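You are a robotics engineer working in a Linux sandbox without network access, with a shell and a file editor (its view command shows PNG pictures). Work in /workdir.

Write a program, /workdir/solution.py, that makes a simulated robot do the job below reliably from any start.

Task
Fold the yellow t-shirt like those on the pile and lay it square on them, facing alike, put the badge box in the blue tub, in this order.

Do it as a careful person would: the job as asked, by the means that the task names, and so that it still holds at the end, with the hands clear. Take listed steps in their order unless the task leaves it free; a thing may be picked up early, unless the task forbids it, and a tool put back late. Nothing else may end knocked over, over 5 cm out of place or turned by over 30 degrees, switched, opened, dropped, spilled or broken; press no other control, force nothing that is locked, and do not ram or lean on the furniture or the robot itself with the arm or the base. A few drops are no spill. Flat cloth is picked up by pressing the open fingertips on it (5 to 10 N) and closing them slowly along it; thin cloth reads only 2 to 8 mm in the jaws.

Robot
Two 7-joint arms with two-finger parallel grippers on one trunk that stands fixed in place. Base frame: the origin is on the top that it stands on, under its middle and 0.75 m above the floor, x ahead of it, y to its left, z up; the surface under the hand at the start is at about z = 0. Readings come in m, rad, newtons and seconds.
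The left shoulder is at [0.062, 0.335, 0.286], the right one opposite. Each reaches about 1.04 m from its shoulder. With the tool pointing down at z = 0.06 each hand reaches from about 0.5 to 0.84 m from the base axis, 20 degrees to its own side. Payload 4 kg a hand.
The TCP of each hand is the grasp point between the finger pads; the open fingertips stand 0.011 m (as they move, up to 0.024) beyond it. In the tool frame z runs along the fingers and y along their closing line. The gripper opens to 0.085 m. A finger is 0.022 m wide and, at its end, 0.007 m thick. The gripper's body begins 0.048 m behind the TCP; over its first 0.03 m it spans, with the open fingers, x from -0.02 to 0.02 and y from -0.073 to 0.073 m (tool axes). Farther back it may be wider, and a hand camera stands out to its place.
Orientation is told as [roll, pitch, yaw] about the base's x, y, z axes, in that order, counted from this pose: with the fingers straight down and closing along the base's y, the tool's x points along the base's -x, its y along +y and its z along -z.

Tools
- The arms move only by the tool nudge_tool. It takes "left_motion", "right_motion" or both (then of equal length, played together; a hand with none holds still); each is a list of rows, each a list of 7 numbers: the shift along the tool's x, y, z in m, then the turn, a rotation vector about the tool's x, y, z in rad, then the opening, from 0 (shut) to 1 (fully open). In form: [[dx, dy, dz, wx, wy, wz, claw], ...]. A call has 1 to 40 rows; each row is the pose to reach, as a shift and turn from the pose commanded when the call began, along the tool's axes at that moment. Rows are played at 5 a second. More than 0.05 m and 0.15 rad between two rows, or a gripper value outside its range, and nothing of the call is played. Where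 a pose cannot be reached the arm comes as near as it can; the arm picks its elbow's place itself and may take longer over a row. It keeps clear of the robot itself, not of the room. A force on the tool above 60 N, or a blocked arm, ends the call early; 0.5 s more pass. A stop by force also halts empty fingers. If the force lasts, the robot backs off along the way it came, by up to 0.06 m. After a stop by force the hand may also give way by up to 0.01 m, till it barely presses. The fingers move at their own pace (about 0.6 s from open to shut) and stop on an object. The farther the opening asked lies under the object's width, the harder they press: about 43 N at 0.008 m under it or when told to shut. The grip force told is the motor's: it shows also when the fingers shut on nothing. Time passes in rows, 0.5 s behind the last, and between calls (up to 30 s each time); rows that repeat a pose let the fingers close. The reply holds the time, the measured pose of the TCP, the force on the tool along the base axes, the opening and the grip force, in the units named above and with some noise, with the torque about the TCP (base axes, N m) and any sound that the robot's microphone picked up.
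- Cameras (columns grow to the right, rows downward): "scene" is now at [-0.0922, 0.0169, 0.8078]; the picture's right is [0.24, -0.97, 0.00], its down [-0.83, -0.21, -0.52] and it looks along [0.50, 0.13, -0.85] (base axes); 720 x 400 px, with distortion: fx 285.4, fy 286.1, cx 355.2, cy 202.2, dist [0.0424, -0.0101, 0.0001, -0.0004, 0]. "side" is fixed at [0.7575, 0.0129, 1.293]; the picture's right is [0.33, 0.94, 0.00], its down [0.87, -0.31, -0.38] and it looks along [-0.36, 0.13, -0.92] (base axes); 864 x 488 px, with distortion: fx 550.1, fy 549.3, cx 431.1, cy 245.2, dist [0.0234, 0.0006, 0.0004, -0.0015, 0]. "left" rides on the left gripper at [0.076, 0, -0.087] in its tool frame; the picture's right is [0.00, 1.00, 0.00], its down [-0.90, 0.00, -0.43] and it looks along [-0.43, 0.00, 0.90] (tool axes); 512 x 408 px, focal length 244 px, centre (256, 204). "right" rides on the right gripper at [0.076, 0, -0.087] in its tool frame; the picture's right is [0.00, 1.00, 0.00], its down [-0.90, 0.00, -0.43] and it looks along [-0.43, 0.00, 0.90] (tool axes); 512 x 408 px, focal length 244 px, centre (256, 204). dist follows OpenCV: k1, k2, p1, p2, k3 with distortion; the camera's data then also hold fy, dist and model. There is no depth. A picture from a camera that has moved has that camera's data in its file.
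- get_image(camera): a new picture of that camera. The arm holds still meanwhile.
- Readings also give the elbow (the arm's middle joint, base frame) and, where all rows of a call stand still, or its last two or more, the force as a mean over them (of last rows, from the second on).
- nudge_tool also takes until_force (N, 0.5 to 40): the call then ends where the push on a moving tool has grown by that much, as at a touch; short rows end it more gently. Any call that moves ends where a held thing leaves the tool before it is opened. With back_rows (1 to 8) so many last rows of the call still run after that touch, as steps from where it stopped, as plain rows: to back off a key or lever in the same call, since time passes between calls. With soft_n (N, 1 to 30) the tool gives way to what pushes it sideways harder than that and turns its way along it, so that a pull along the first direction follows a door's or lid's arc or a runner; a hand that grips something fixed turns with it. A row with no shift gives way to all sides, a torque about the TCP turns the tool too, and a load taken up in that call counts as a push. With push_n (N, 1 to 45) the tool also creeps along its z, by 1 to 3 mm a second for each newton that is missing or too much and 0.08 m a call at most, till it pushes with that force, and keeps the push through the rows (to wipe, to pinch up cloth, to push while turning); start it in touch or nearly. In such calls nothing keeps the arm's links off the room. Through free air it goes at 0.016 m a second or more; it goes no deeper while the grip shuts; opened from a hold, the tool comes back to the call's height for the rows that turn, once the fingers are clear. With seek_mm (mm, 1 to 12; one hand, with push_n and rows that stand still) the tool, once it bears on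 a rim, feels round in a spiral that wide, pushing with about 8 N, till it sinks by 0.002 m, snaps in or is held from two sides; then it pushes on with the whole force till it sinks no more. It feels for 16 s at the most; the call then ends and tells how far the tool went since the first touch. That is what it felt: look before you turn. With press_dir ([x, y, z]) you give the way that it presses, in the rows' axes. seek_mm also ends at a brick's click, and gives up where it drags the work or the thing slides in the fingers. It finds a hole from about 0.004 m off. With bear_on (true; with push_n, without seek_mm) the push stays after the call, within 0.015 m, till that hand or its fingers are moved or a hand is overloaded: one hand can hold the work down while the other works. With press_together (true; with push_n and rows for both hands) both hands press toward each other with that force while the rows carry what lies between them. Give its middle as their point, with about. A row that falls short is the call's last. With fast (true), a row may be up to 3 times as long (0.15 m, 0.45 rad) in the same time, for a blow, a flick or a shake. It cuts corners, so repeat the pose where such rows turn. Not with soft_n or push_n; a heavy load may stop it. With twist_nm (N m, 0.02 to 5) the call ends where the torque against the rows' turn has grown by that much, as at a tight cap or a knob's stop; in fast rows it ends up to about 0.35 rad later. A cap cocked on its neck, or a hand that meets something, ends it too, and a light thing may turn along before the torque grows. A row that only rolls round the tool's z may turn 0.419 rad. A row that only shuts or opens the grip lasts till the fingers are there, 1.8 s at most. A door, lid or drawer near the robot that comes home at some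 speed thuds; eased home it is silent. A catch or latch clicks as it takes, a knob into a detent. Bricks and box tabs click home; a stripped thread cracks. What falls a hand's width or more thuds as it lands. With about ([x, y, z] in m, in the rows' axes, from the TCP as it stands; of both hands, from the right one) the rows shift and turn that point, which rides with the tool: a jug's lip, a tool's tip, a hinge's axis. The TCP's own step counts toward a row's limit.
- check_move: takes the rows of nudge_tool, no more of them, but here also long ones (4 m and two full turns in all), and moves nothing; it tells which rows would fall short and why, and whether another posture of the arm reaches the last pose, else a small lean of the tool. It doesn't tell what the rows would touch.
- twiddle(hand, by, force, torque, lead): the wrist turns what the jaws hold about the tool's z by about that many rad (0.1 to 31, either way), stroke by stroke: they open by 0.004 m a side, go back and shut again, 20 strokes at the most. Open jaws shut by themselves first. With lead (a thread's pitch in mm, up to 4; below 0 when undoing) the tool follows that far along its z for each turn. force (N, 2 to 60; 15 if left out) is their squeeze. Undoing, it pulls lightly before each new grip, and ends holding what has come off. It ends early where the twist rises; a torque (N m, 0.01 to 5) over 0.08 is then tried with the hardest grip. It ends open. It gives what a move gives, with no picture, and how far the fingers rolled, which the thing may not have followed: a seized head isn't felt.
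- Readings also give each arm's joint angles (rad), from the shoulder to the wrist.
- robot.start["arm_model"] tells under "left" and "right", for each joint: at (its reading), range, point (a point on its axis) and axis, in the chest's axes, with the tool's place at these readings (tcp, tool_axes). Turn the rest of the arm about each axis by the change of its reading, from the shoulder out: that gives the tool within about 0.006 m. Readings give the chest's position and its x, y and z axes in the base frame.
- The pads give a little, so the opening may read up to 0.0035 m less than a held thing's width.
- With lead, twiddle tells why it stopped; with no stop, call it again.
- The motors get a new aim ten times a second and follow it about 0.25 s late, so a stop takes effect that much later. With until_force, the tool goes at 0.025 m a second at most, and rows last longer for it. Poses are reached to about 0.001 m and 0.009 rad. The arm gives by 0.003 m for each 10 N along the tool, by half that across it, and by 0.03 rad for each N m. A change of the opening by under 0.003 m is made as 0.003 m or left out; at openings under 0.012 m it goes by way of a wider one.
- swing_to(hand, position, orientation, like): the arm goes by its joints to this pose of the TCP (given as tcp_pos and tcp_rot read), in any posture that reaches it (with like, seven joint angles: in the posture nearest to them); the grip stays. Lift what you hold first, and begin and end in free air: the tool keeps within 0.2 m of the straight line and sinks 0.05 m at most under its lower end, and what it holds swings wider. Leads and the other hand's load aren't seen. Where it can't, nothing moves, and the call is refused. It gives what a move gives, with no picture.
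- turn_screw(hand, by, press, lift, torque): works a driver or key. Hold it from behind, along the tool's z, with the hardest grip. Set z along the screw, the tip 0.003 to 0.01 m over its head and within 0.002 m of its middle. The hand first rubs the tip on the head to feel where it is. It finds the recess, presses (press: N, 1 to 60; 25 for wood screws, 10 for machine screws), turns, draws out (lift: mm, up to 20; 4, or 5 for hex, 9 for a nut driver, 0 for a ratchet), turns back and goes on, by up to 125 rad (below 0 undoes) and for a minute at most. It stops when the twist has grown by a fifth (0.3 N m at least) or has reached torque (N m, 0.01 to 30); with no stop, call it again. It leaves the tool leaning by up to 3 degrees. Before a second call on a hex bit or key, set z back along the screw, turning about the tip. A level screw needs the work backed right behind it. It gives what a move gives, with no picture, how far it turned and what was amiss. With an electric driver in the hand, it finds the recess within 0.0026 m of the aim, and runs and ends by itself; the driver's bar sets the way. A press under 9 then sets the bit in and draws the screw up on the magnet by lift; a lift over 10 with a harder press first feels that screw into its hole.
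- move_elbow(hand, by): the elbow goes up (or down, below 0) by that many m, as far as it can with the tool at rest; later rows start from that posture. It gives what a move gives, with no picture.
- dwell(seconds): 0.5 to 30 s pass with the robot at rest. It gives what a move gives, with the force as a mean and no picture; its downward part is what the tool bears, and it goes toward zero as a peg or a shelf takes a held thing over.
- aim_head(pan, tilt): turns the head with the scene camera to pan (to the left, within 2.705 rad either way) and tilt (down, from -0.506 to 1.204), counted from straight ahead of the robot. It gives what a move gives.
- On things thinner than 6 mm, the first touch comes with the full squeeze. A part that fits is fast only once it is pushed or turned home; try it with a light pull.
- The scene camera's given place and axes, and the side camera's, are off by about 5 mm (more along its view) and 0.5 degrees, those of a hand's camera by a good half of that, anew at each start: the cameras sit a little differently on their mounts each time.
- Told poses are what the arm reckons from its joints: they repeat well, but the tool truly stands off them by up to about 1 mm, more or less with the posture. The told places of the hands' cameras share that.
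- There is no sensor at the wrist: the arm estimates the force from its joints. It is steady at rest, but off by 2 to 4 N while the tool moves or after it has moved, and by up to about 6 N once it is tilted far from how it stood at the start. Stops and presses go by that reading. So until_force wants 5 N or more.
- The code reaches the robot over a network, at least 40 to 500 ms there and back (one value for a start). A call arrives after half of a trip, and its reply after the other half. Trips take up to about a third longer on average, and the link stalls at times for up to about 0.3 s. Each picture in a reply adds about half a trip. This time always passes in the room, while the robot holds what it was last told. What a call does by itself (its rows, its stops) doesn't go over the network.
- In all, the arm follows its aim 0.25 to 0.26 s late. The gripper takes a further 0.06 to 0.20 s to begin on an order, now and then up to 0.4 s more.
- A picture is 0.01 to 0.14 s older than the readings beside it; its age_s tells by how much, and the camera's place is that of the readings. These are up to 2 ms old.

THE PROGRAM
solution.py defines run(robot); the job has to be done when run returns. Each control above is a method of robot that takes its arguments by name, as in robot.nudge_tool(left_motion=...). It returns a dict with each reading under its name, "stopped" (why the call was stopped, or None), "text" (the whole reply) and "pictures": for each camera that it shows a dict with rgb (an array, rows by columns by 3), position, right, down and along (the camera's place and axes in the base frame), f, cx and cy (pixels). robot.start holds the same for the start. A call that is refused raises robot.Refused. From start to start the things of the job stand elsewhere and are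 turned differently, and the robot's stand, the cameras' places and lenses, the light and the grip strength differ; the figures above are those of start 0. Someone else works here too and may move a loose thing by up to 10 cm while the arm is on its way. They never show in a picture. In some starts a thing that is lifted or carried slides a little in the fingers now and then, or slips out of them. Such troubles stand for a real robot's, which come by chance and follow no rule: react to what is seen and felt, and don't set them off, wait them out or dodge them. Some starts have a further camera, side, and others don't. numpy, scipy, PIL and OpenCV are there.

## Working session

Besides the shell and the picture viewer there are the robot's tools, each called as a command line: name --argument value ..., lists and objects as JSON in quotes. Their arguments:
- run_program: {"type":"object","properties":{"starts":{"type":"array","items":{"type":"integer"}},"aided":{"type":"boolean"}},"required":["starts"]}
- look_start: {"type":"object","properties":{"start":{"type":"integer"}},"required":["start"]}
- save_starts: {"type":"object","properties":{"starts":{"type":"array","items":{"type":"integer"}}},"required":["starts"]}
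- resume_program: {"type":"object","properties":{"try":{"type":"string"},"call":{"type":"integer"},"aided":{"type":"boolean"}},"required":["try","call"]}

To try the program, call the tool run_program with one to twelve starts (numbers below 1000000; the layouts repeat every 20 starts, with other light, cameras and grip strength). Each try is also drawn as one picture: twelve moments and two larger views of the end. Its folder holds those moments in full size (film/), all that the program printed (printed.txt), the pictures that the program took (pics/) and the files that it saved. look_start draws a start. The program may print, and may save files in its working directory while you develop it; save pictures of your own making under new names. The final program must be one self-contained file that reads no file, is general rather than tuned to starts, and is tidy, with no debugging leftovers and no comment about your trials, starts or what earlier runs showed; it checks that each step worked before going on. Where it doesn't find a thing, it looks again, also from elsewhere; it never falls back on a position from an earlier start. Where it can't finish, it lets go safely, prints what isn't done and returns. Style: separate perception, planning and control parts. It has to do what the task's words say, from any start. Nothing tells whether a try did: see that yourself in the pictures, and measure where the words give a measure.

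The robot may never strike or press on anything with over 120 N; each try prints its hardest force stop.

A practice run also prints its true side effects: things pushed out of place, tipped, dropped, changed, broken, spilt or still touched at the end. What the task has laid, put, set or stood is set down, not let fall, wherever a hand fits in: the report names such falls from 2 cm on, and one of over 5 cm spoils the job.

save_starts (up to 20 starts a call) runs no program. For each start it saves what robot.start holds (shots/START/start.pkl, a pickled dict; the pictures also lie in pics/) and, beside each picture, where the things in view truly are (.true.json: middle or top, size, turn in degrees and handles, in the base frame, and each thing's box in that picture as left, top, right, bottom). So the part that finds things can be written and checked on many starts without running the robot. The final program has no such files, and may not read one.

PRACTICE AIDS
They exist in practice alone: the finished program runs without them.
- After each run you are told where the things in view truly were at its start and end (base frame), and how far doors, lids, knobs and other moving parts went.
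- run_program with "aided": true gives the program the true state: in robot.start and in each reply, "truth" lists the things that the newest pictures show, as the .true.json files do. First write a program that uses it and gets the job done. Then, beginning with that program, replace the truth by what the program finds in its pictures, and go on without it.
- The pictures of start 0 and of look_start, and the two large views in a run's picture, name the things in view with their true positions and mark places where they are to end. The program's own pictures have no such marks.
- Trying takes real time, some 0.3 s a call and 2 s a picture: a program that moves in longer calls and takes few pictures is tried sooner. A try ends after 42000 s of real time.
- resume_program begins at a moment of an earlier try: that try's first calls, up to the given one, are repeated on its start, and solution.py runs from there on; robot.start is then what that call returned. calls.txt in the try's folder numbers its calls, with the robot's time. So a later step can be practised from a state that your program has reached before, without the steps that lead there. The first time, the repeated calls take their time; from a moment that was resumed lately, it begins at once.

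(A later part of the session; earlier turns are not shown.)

```bash
cd /workdir/sim; cat world.py kin.py
```

```text
"""local stand-in for the robot and its room"""
import numpy as np,pickle,json,cv2,os,copy,time
from scipy.spatial.transform import Rotation as Rot
import cloth as C,render as RD
from kin import Arm
R0=np.diag([-1.,1,-1]); HS=('left','right'); DT=.02
def tipz(w): return float(np.interp(w,[.013,.029,.042,.059,.072,.085],[.024,.0236,.022,.019,.0157,.011]))
def Rz(a): c,s=np.cos(a),np.sin(a); return np.array([[c,-s,0],[s,c,0],[0,0,1]])
def segdist(a,b,c,d):
    u,v,m=b-a,d-c,a-c; uu,vv,x,y,z=u@u+1e-9,v@v+1e-9,u@v,u@m,v@m
    s=np.clip((x*z-y*vv)/(uu*vv-x*x+1e-12),0,1); t=np.clip((x*s+z)/vv,0,1); s=np.clip((x*t-y)/uu,0,1)
    return np.linalg.norm(m+u*s-v*t)
class Thing:
    def __init__(s,t,mat):
        s.c=np.array(t.get('centre',t.get('top')),float); sz=t['size']; s.s=np.array([sz[0],sz[1],sz[2] if len(sz)>2 else .035])/2; s.yaw=np.radians(t['yaw']); s.mat=mat
        if 'top' in t: s.c[2]=.0175
        s.c0=s.c.copy(); s.yaw0=s.yaw
    def local(s,p): return (p-s.c)@Rz(s.yaw)
    def walls(s):
        R=Rz(s.yaw); a,b,c=s.s
        return [(s.c+R@np.array(o),R,np.array(z)) for o,z in(((a,0,0),(.002,b,c)),((-a,0,0),(.002,b,c)),((0,b,0),(a,.002,c)),((0,-b,0),(a,.002,c)),((0,0,.002-c),(a,b,.002)))]
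class Hand:
    def __init__(s,start,h):
        s.arm=Arm(start,h); s.q=s.arm.q0.copy(); s.w=s.aim_w=.085; s.reset(); s.F=np.zeros(3); s.att=np.zeros(0,int); s.loc=np.zeros((0,3)); s.side=np.zeros(0); s.stop_w=0; s.thing=None; s.shut=False
    def reset(s):
        s.p,s.R,P,_=s.arm.fk(s.q); s.J=P[[1,3,5]]; s.cmd=(s.p.copy(),s.R.copy()); s.hist=[s.pack(s.p,s.R,s.J)]*20
    def pack(s,p,R,J): return np.vstack([p,R,J])
    def caps(s):
        t=tipz(s.w); y=s.w/2+.0035; L=[]
        for g in(1,-1): L+=[(x,g*y,t-.004,x,g*y,t-.04,.004) for x in(.007,-.007)]+[(0,g*(y+.012),t-.045,0,g*(.03+s.w*.35),-.075,.012)]
        L+=[(0,0,-.088,0,0,-.15,.038),(.065,-.035,-.112,.065,.035,-.112,.016),(0,0,-.16,0,0,-.31,.043)]; L=np.array(L)
        A=np.vstack([s.p+L[:,:3]@s.R.T,s.J[1],s.J[0],s.J[0]*[1,1,0]]); B=np.vstack([s.p+L[:,3:6]@s.R.T,s.J[2],s.J[1],s.J[0]])
        return A,B,np.r_[L[:,6],.045,.048,.048]
class Robot:
    class Refused(Exception): pass
    def __init__(s,n,out=None,verbose=True,layers=9,**par):
        s.rng=np.random.default_rng(n); s.n=n; s.out=out; s.verbose=verbose; s.layers=layers; s.par=par; C.params(**par); s.calls=0; s.warned=set(); s.film=[]; s.warnings=[]
        s.base=pickle.load(open(f'/workdir/shots/{n%20}/start.pkl','rb')); tr={}
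        for cam in('scene','left','right','side'):
            for t in json.load(open(f'/workdir/shots/{n%20}/pics/000_{cam}.true.json'))['things']:
                tr[t['name']+('2' if t['name'].startswith('folded') and t['centre'][2]<.025 else '')]=t
        pl=tr.get('folded yellow t-shirt') or tr.get('folded yellow t-shirt2') or dict(centre=[.376,.732,.035],size=[.286,.372,.02],yaw=92); tr['folded yellow t-shirt']=pl
        tr.setdefault('shirt board',dict(centre=[*pl['centre'][:2],.003],size=[.32,.39,.006],yaw=91)); tr.setdefault('helper tray',dict(centre=[*tr['badge box']['centre'][:2],.005],size=[.105,.085,.009],yaw=tr['badge box']['yaw']))
        s.th={k:Thing(tr[nm],m) for k,nm,m in(('basket','shirt basket',5),('board','shirt board',6),('pile','folded yellow t-shirt',12),('box','badge box',7),('tub','fair tub',8),('tray','helper tray',9))}
        p=s.th['pile']; p.c[2]=.0255; p.s[:]=.139,.178,.0195; p.c[0]+=.005; p.c0=p.c.copy()
        s.h={h:Hand(s.base,h) for h in HS}; s.t=0; s.head=list(s.base['head pan, tilt']); s.quiet=0; s.awake=0; s.prev=None
        s.err={c:(s.rng.normal(0,k*.003,3),Rot.from_rotvec(s.rng.normal(0,k*.005,3)).as_matrix()) for c,k in(('scene',1),('left',.55),('right',.55))}
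        s.heap(); s.start=s.reply(); s.start['arm_model']=s.base['arm_model']; s.start['pictures']={c:s.picture(c) for c in('scene','left','right')}
    def heap(s):
        f=f'/workdir/sim/heaps/{s.n%40}.npy'; b=s.th['basket']
        if not os.path.exists(f):
            r=np.random.default_rng(s.n%40); k=r.integers(C.N); C.POS[:,:2]=(C.UV-C.UV[k])@Rz(r.random()*6.3)[:2,:2]; C.POS[:,2]=.8+r.random(C.N)*.003; C.DV[:]=0
            C.BC[0,:3]=[0,0,-.02]; C.BX[0,0]=1; C.BY[0,1]=1; C.BS[0,:3]=[2,2,.02]; C.CNT[:5]=0,0,0,1,1; C.AI[:3]=k; C.AW[0]=[1,0,0,1]; C.AT[0]=C.POS[k]; C.AV[0]=0; C.frames(400); C.AV[0,2]=-.25*C.H
            for i in range(900):
                if C.AT[0,2]<.1: C.CNT[4]=0
                C.frames(1); d=np.hypot(C.POS[:,0],C.POS[:,1]); C.POS[:,:2]*=np.where(d>.095,1-np.minimum(d-.095,.001)/np.maximum(d,.01),1)[:,None]
            os.makedirs('/workdir/sim/heaps',exist_ok=True); np.save(f,C.POS)
        C.POS[:]=np.load(f); C.POS[:,:2]+=b.c[:2]; C.POS[:,2]+=.003; C.DV[:]=0; C.HELD[:]=0; C.CNT[4]=0
    def warn(s,key,*a):
        if (s.calls,key) not in s.warned:
            s.warned.add((s.calls,key)); m=f'!! [{s.calls}] t={s.t:.1f} {key} '+' '.join(map(str,a)); s.warnings.append(m)
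            if s.verbose: print(m)
    def support(s,p):
        z=0
        for k in('board','pile'):
            t=s.th[k]
            if (abs(t.local(p)[:2])<t.s[:2]-(.004 if k=='board' else 0)).all(): z=max(z,t.c[2]+t.s[2])
        return z
    def grip(s,H,w0):
        t=tipz(H.w)
        if H.w>w0+1e-6 and H.w>H.stop_w+.003:
            H.att=H.att[:0]; H.loc=H.loc[:0]; H.side=H.side[:0]; H.stop_w=0; H.shut=False
            if H.thing:
                T=s.th[H.thing[0]]; floor=T.s[2]+(.004 if H.thing[0]=='box' else 0)
                if T.c[2]-floor>.012: s.warn('drop',H.thing[0],round(T.c[2]-floor,3))
                T.c[2]=floor; H.thing=None
        if H.w>=w0 or H.shut: return
        for k in('box','basket','tray'):
            T=s.th[k]; l=T.local(H.p); y=abs(H.R[:,1]@Rz(T.yaw)); ax=int(y[:2].argmax()); low=l[2]-t
            if k=='box': hit=(abs(l[:2])<T.s[:2]).all() and low<T.s[2]-.003 and H.w<2*T.s[ax]; wd=2*T.s[ax]-.003
            else: hit=abs(abs(l[ax])-T.s[ax])<.03 and abs(l[1-ax])<T.s[1-ax] and low<T.s[2]-.003 and H.w<.008 and H.R[2,2]<-.8; wd=.004
            if hit:
                T.c+=Rz(T.yaw)[:,ax]*(l[ax] if k=='box' else l[ax]-np.sign(l[ax])*T.s[ax]); H.thing=(k,(T.c-H.p)@H.R,Rz(T.yaw)[:,0]@H.R); H.stop_w=wd; H.shut=True; return
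        if np.abs(C.POS[:,:3]-H.p).max(1).min()>.08: return
        L=(C.samples()-H.p)@H.R; new=[]
        if H.w<.011:
            k=np.where((abs(L[:,0])<.012)&(L[:,2]<t+.001)&(L[:,2]>t-.037)&(abs(L[:,1])<.009))[0]; H.shut=True
            if len(k) or len(H.att): H.stop_w=float(np.clip(.002+len(k)*.00005,.002,.009))
            new=[(i,0) for i in k]; L[:,1]*=.4
        else:
            for g in(1,-1):
                tip=H.p+H.R@np.array([0,g*(H.w/2+.0035),t]); z=min((tip+H.R[:,0]*x)[2] for x in(.011,-.011))
                if z-s.support(tip)<.005 and not (H.side==g).any():
                    new+=[(i,g) for i in np.where((abs(L[:,0])<.012)&(L[:,2]>t-.008)&(L[:,2]<t+.012)&(abs(L[:,1]*g-H.w/2-.0035)<.005))[0]]
            if new and s.layers<9:
                new.sort(key=lambda e:L[e[0],2]); seeds=[]; keep=[]
                for i,g in new:
                    mine=[j for j,f in seeds if f==g]
                    if any(np.linalg.norm(C.SUV[i]-C.SUV[j])<.03 for j in mine): keep.append((i,g))
                    elif len(mine)<s.layers: seeds.append((i,g)); keep.append((i,g))
                new=keep
        for i,g in new:
            if len(H.att)<60 and (not len(H.att) or np.linalg.norm(C.SUV[H.att]-C.SUV[i],axis=1).min()>.013):
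                H.att=np.r_[H.att,i]; H.side=np.r_[H.side,g]; H.loc=np.vstack([H.loc,L[i]-[0,g*H.w/2,t]])
    def tick(s):
        s.t+=DT; caps=[]
        for h,H in s.h.items():
            M=np.mean(H.hist[-20:-5],0); U,_,Vt=np.linalg.svd(M[1:4]); H.R=U@Vt; H.p=M[0].copy(); H.J=M[4:]; w0=H.w
            H.w=float(np.clip(max(H.aim_w,H.stop_w),H.w-.0025,H.w+.0025)); H.F=np.zeros(3)
            if H.p[2]>.08: H.wall=0
            if H.p[2]<.11:
                tips=[H.p+H.R@np.array([x,g*(H.w/2+.0035),tipz(H.w)]) for x in(.011,-.011) for g in(1,-1)]
                B=s.th['board']
                for p in tips:
                    l=B.local(p); d=B.s[:2]-abs(l[:2])
                    if p[2]<.005 and 0<d.min()<.004: ax=int(d.argmin()); sh=-Rz(B.yaw)[:,ax]*np.sign(l[ax])*d.min(); B.c+=sh; s.th['pile'].c+=sh
                K=s.th['basket']
                for p in tips:
                    l=K.local(p); d=l[0]-K.s[0]; side=getattr(H,'wall',0)
                    if p[2]<.06 and abs(l[1])<K.s[1] and abs(d)<.07:
                        if not side: H.wall=side=np.sign(d)
                        if d*side<0:
                            sh=np.array([0,d,0]); inside=(abs(K.local(C.POS[:,:3]))[:,:2]<K.s[:2]).all(1).mean()>.8; K.c+=sh
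                            if inside: C.POS[:,1]+=d
                d=max(s.support(p)-p[2] for p in tips)
                if H.thing: T=s.th[H.thing[0]]; d=max(d,T.s[2]+(.004 if H.thing[0]=='box' else 0)-(H.p+H.R@H.thing[1])[2])
                if d>0: H.p[2]+=d; H.F[2]=d*3300
                if d>.01: s.warn('press',h,round(d*3300))
            s.grip(H,w0); caps.append(H.caps())
            if H.thing: T=s.th[H.thing[0]]; T.c=H.p+H.R@H.thing[1]; x=H.R@H.thing[2]; T.yaw=np.arctan2(x[1],x[0])
        Y,X=s.th['tray'],s.th['box']; l=Y.local(X.c)
        if X.c[2]<.022 and (abs(l[:2])<(.02,.022)).all(): Y.c+=Rz(Y.yaw)@np.r_[l[:2]-np.clip(l[:2],(-.012,-.014),(.012,.014)),0]
        caps.append((np.array([[0,0,0.]]),np.array([[-.14,0,.8]]),np.array([.025])))
        bk=s.th['basket']; Q=bk.c+np.array([[1,1,0],[1,-1,0],[-1,-1,0],[-1,1,0]])*bk.s@Rz(bk.yaw).T
        for z in(-.018,.002,.022): caps.append((Q+[0,0,z],np.roll(Q,1,0)+[0,0,z],np.full(4,.008)))
        A,B,R=(np.concatenate(x) for x in zip(*caps)); s.cap=(A,B,R)
        if s.prev is None: s.prev=(A,B)
        held=sum(len(H.att) for H in s.h.values()); moving=max(abs(A-s.prev[0]).max(),abs(B-s.prev[1]).max())>1e-5
        if moving and round(s.t/DT)%10==0 and not s.ghost: s.check(A,B,R)
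        near=any(np.abs(C.POS[:,:3]-H.p).max(1).min()<.075 for H in s.h.values()) or (moving and s.th['board'].c[1]!=getattr(s,'by',0) and C.POS[:,1].max()>s.th['board'].c[1]-.2); s.by=s.th['board'].c[1]
        if held or near: s.quiet=0
        if s.quiet<25:
            n=len(R); K=5*C.SUB; C.CA[:n,:3]=s.prev[0]; C.CB[:n,:3]=s.prev[1]; C.CAV[:n,:3]=(A-s.prev[0])/K; C.CBV[:n,:3]=(B-s.prev[1])/K; C.CR[:n]=R+.001; C.CMU[:n]=.5; C.CNT[2]=n; C.CSKIP[:]=0
            for j,H in enumerate(s.h.values()):
                if len(H.att): C.CSKIP[[12*j+i for i in(0,1,3,4)]]=1
            bx=[((.3475,.24,-.02),0,(.3975,.68,.02)),((.3475,1.43,-.02),0,(.6,.5,.02))]+[(T.c,T.yaw,T.s) for k,T in s.th.items() if k not in('basket','tray')]
            for k,(c,a,z) in enumerate(bx): C.BV[k,:3]=(c-C.BC[k,:3])/K if k in(2,3) and abs(c-C.BC[k,:3]).max()<.01 else 0; C.BC[k,:3]=c; C.BX[k,:2]=np.cos(a),np.sin(a); C.BY[k,:2]=-np.sin(a),np.cos(a); C.BS[k,:3]=z
            C.CNT[3]=len(bx); C.HELD[:]=0; n=0
            for H in s.h.values():
                m=len(H.att)
                if m:
                    tg=H.p+(H.loc+np.c_[0*H.side,H.side*H.w/2,0*H.side+tipz(H.w)])@H.R.T; old=getattr(H,'tg',np.zeros((0,3))); cur=C.samples(H.att); cur[:len(old)]=old[:m]; H.tg=tg
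                    W=C.SW[H.att]; C.AI[n*3:(n+m)*3]=C.SI[H.att].ravel(); C.AW[n:n+m]=np.c_[W,1/(W*W).sum(1)]; C.AT[n:n+m,:3]=cur; C.AV[n:n+m,:3]=(tg-cur)/K; C.HELD[C.SI[H.att][W>0]]=1; H.sl=slice(n,n+m); n+=m
                    if not H.shut:
                        k=np.abs(C.POS[:,:3]-H.p+[0,0,.02]).max(1)<H.w/2; C.DV[k&(C.HELD==0),2]+=2e-5
                else: H.tg=np.zeros((0,3))
            C.CNT[4]=n; C.AF[:n]=0; x0=C.POS.copy(); C.frames(5); s.awake+=DT
            for H in s.h.values():
                if len(H.att): H.F=H.F-C.AF[H.sl,:3].sum(0)/K*C.MASS/C.HH
            s.quiet=s.quiet+1 if np.percentile(np.abs(C.POS-x0).max(1),98)/DT<.03 else 0
            for k in('box','tub'):
                T=s.th[k]
                if round(s.t/DT)%10==0 and (abs(T.local(C.POS[:,:3]))<T.s+.003).all(1).any(): s.warn('cloth touches',k)
        s.prev=(A,B)
    def check(s,A,B,R):
        for i in(0,3,2,5,6,7,8,9,10):
            for j in(12,15,14,17,18,19,20,21,22,23,24):
                d=segdist(A[i],B[i],A[j],B[j])-R[i]-R[j]
                if d<.02: s.warn('self',i,j,round(d,3))
        for o in(0,12):
            for i in(0,3,6,7,8,9):
                for j in(11+12-o,24,11+o):
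                    if segdist(A[o+i],B[o+i],A[j],B[j])-R[o+i]-R[j]<.02: s.warn('self',o+i,j)
            for i in(2,5,6,7,8,9):
                for p in(A[o+i],B[o+i],(A[o+i]+B[o+i])/2):
                    if p[2]-R[o+i]<s.support(p)+.003: s.warn('link low',o+i,p.round(3))
            H=s.h[HS[o//12]]
            for i in range(9):
                for k in('box','tub','basket'):
                    T=s.th[k]
                    for p in(A[o+i],B[o+i]):
                        l=abs(T.local(p))-T.s-R[o+i]
                        if (l<0).all() and not(H.thing and H.thing[0]==k) and (k=='box' or l[:2].max()>-2*R[o+i]): s.warn('hand touches',k,o+i)
    def idle(s,T):
        for _ in range(int(round(T/DT))):
            for H in s.h.values(): H.hist=H.hist[-19:]+[H.hist[-1]]
            s.tick()
    def reply(s,stopped=None):
        r={'stopped':stopped,'text':stopped or '','t':round(s.t,1),'pictures':{},'chest position':s.base['chest position'],'chest axes':s.base['chest axes'],'head pan, tilt':list(s.head)}
        for h,H in s.h.items():
            r.update({h+'_tcp_pos':H.p.round(4).tolist(),h+'_tcp_rot':Rot.from_matrix(H.R@R0).as_euler('xyz').round(3).tolist(),h+'_force':(H.F+s.rng.normal(0,.6,3)).round(1).tolist(),h+'_width':round(H.w,4),h+'_grip_force':30. if H.shut else 0.,h+'_joint angles':H.q.round(3).tolist(),h+'_elbow':H.J[1].tolist(),h+'_grip_force':40. if H.aim_w<=H.stop_w else 0.})
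        return r
    def nudge_tool(s,left_motion=None,right_motion=None,fast=False,until_force=None,push_n=None):
        s.calls+=1; rows={h:np.array(m,float) for h,m in zip(HS,(left_motion,right_motion)) if m is not None}; n=len(next(iter(rows.values())))
        for h,M in rows.items():
            Q=np.vstack([np.zeros(7),M]); r=Rot.from_rotvec(Q[:,3:6]); d=(r[:-1].inv()*r[1:]).as_rotvec(); k=3 if fast else 1
            if len(M)!=n or n>40 or np.linalg.norm(np.diff(Q[:,:3],axis=0),axis=1).max()>.05*k or np.linalg.norm(d,axis=1).max()>.15*k or M[:,6].min()<0 or M[:,6].max()>1: raise s.Refused(f'bad rows {h}')
        s.idle(.14); base={h:s.h[h].cmd for h in rows}; stopped=None; short=False; F0={h:s.h[h].F.copy() for h in rows}; creep={h:0 for h in rows}
        for i in range(n):
            goal={}; T=10
            for h,M in rows.items():
                H=s.h[h]; p,R=base[h]; P=p+R@M[i,:3]+R[:,2]*creep[h]; Q=R@Rot.from_rotvec(M[i,3:6]).as_matrix(); q,e,a=(H.q,0,0) if s.ghost else H.arm.ik(P,Q,H.q,30); x,Y,J,_=H.arm.fk(q)
                if s.ghost: J=J*0+[0,0,3]
                if e>.003 or a>.02: s.warn('SHORT',h,i,P.round(3),round(e,3),q.round(2)); short=True; P,Q=x,Y
                T=max(T,int(abs(q-H.q).max()/(2.6 if fast else 1.3)/DT))
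                if until_force: T=max(T,int(np.linalg.norm(P-H.cmd[0])/.025/DT))
                if np.linalg.norm(P-H.cmd[0])<1e-3 and M[i,6]*.085<H.aim_w-.003: T=max(T,int((H.w-M[i,6]*.085)/.0025)+25)
                if push_n: creep[h]+=float(np.clip((push_n-H.F[2])*.0003,-.002,.0032))
                s.qlog.append((s.calls,h,q.copy(),q-H.q)); H.q=q; goal[h]=(H.hist[-1],H.pack(P,Q,J[[1,3,5]])); H.cmd=(P,Q); H.aim_w=M[i,6]*.085
            for k in range(T):
                for h,H in s.h.items(): H.hist=H.hist[-19:]+[goal[h][0]+(goal[h][1]-goal[h][0])*(k+1)/T if h in goal else H.hist[-1]]
                s.tick()
                if until_force and any(np.linalg.norm(s.h[h].F-F0[h])>until_force for h in rows):
                    stopped='force'
                    for h in rows: H=s.h[h]; H.hist=[H.pack(H.p-[0,0,H.F[2]/3300],H.R,H.J)]*20; H.cmd=(H.hist[0][0].copy(),H.R.copy())
                    break
            if s.out and s.dense and i%s.dense==s.dense-1: s.snap(f'{s.calls}.{i}')
            if stopped or short: break
        s.idle(.5); r=s.reply(stopped); s.idle(.14); s.snap(str(s.calls)); return r
    dense=0; ghost=False; qlog=[]
    def swing_to(s,hand,position,orientation,like=None):
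        s.calls+=1; H=s.h[hand]; R=Rot.from_euler('xyz',orientation).as_matrix()@R0; q,e,a=H.arm.ik(np.array(position),R,np.array(like if like is not None else H.q,float),300)
        if e>.003 or a>.02: raise s.Refused('no posture')
        q0=H.q.copy()
        for k in range(1,61): H.q=q0+(q-q0)*k/60; H.reset(); s.tick()
        s.t+=6; return s.reply()
    def dwell(s,seconds): s.calls+=1; s.idle(seconds+.6); return s.reply()
    def aim_head(s,pan,tilt): s.calls+=1; s.head=[pan,tilt]; s.idle(1.4); return s.reply()
    def get_image(s,camera):
        s.calls+=1; s.idle(.06); p=s.picture(camera); s.idle(.14)
        if s.out: cv2.imwrite(f'{s.out}/{s.calls:03d}_{camera}.png',p['rgb'][...,::-1]); json.dump({k:np.array(v).tolist() for k,v in p.items() if k!='rgb'},open(f'{s.out}/{s.calls:03d}_{camera}.json','w'))
        return {'stopped':None,'text':'','pictures':{camera:p}}
    def parts(s,arms=True):
        L=[RD.cloth_part()]
        for k,T in s.th.items():
            for b in(T.walls() if k in('basket','tub') else[(T.c,Rz(T.yaw),T.s)]): L.append((*RD.box(*b),T.mat,None))
        T=s.th["pile"]; q=np.array([[-1,-1],[1,-1],[1,1],[-1,1]])*T.s[:2]
        L.append((T.c+np.c_[q*[1,-1],np.full(4,T.s[2]+2e-4)]@Rz(T.yaw).T,np.tile([0,0,1.],(4,1)),np.array([[0,1,2],[0,2,3]]),1 if T.mat==12 else 9,q+[0,.186])); L.append((*RD.box(np.array([.07,.6,.002]),np.eye(3),(.1,.2,.002)),11,None))
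        for H in s.h.values():
            A,B,R=H.caps()
            for i in range(12 if arms else 8):
                if i!=7: L.append((*RD.capsule(A[i],B[i],R[i]),4 if i<7 else 3,None))
        return L
    def picture(s,cam):
        b=s.base['pictures'][cam]
        if cam=='scene':
            a,t=s.head; al=Rz(a)@[np.cos(t),0,-np.sin(t)]; rt=Rz(a)@[0,-1,0]; dn=np.cross(al,rt); o=np.array([-.16,0,.875])+.0935*al-.025*dn
        else:
            H=s.h[cam]; o=H.p+H.R@[.076,0,-.087]; rt=H.R[:,1]; al=H.R@[-.4305,0,.9026]; dn=np.cross(al,rt)
        p=dict(position=o,right=rt,down=dn,along=al,f=b['f'],cx=b['cx'],cy=b['cy'],age_s=.05); d,E=s.err[cam]
        p['rgb']=RD.render({**p,'position':o+d,'right':E@rt,'down':E@dn,'along':E@al},b['rgb'].shape[1::-1],s.parts(),s.rng); return p
    def view(s,top=False,size=(480,360)):
        cam=RD.lookat(np.array([.39,.26,2.5]),(.4,.26,0),size[0]*1.8,size) if top else RD.lookat(np.array([1.75,-.35,1.05]),(.4,.25,.3),size[0]*1.05,size)
        return RD.render(cam,size,s.parts(not top))[...,::-1].copy()
    def snap(s,label):
        if s.out: im=np.vstack([s.view(),s.view(True)[30:330]]); cv2.putText(im,f'{s.n}: {label} t={s.t:.0f}',(4,16),0,.6,(0,255,0),2); cv2.imwrite(f'{s.out}/f{s.calls:03d}_{int(s.t*10):05d}.jpg',im)
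    def save(s,f):
        d={k:v for k,v in s.__dict__.items() if k not in('out','verbose')}; pickle.dump((d,C.POS.copy(),C.DV.copy()),open(f,'wb'))
    def load(s,f):
        d,C.POS[:],C.DV[:]=pickle.load(open(f,'rb')); s.__dict__.update(d); s.start={**s.start,**s.reply()}
    def held_uv(s,h): H=s.h[h]; return C.SUV[H.att].round(2)
    def point(s,u,v): return C.samples([int(np.argmin(np.hypot(*(C.SUV-[u,v]).T)))])[0]
    def rehang(s,h):
        """fresh untangled cloth from the same grip"""
        H=s.h[h]
        if not len(H.att): return
        uv=C.SUV[H.att]; d=np.linalg.norm(uv-np.median(uv,0),axis=1); g=uv[d.argmin()]; keep=np.linalg.norm(uv-g,axis=1)<.03; H.att,H.loc,H.side=H.att[keep],H.loc[keep],H.side[keep]
        p=C.samples(H.att).mean(0); a=C.UV.mean(0)-g; a/=np.linalg.norm(a); b=np.array([-a[1],a[0]]); az=s.rng.random()*6.3; e=np.array([np.cos(az),np.sin(az),0]); n=np.array([-e[1],e[0],0])
        x=(C.UV-g)@b; z=(C.UV-g)@a; C.POS[:,:3]=p+x[:,None]*e-z[:,None]*[0,0,1]+n*(.01*np.sin(x*25+az))[:,None]; C.DV[:]=0
        C.CNT[2]=0; C.CNT[3]=0; C.HELD[:]=0; k=H.att[0]; C.AI[:3]=C.SI[k]; W=C.SW[k]; C.AW[0]=np.r_[W,1/(W*W).sum()]; C.AT[0,:3]=p; C.AV[0]=0; C.CNT[4]=1
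        C.params(**{**s.par,'damp':8}); C.frames(500); C.params(**s.par); H.tg=np.zeros((0,3))
import numpy as np,pickle
from scipy.spatial.transform import Rotation as Rot
def tool(az,el,roll=0.):
    """fingers point to azimuth az, el below level (degrees); roll 0: camera up / outward"""
    a,e=np.radians([az,el])
    z=np.array([np.cos(e)*np.cos(a),np.cos(e)*np.sin(a),-np.sin(e)])
    x=np.array([np.sin(e)*np.cos(a),np.sin(e)*np.sin(a),np.cos(e)])
    return np.stack([x,np.cross(z,x),z],1)@Rot.from_rotvec([0,0,np.radians(roll)]).as_matrix()
def rod(a,t):
    K=np.array([[0,-a[2],a[1]],[a[2],0,-a[0]],[-a[1],a[0],0]]); return np.eye(3)+np.sin(t)*K+(1-np.cos(t))*K@K
class Arm:
    def __init__(s,start,h):
        m=start['arm_model'][h]; c=np.array(start['chest position'])
        s.q0=np.array(m['at']); s.rng=np.array(m['range']); s.P=np.array(m['point'])+c; s.A=np.array(m['axis']); s.A/=np.linalg.norm(s.A,axis=1)[:,None]
        s.tcp=np.array(m['tcp'])+c; s.R=np.array(m['tool_axes']).T
    def fk(s,q):
        R=np.eye(3); t=np.zeros(3); P=[];A=[]
        for i in range(7):
            P.append(R@s.P[i]+t); A.append(R@s.A[i])
            Ri=rod(s.A[i],q[i]-s.q0[i]); t=t+R@(s.P[i]-Ri@s.P[i]); R=R@Ri
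        return R@s.tcp+t,R@s.R,np.array(P),np.array(A)
    def ik(s,p,R,q,it=60):
        q=q.copy()
        for k in range(it):
            x,Q,P,A=s.fk(q); e=np.r_[p-x,0.3*Rot.from_matrix(R@Q.T).as_rotvec()]
            if np.linalg.norm(e)<3e-4 and k>3: break
            J=np.vstack([np.cross(A,x-P).T,0.3*A.T])
            Ji=J.T@np.linalg.inv(J@J.T+1e-4*np.eye(6))
            m=s.rng.mean(1); w=s.rng[:,1]-m
            g=-0.15*((q-m)/w)**7; g[2]-=0.02*q[2]
            d=Ji@e+(np.eye(7)-Ji@J)@g
            d*=min(1,0.2/np.abs(d).max()); q=np.clip(q+d,s.rng[:,0]+.03,s.rng[:,1]-.03)
        return q,np.linalg.norm(e[:3]),np.linalg.norm(e[3:])/0.3
if __name__=='__main__':
    np.set_printoptions(precision=2,suppress=True)
    st=pickle.load(open('../shots/0/start.pkl','rb'))
    for h in('left','right'):
        a=Arm(st,h); print(h,np.linalg.norm(a.P[3]-a.P[1]),np.linalg.norm(a.P[5]-a.P[3]),np.linalg.norm(a.tcp-a.P[5]))
        sh=a.P[1]
        for p,el in [((.4,.1,.02),90),((.15,.15,.02),90),((.2,.35,.02),90),((.2,.45,.02),90),((.72,0,.02),90),((.72,.3,.02),90),((.45,.15,.5),70),((.45,.15,.75),30),((.45,.15,.9),0),((.45,.15,1.),-10),((.45,.15,1.1),-30),((.2,.73,.07),90),((.56,.73,.07),90),((.65,.7,.03),90)]:
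            az=np.degrees(np.arctan2(p[1]-sh[1],p[0]-sh[0]))
            q=np.array([np.radians(az)*(-1 if h=='left' else 1),.5,0,1.5,0,1,0])
            q,e,r=a.ik(np.array(p),tool(az,el),q,150); print(p,el,round(az),q,round(e,3),round(r,3))
```

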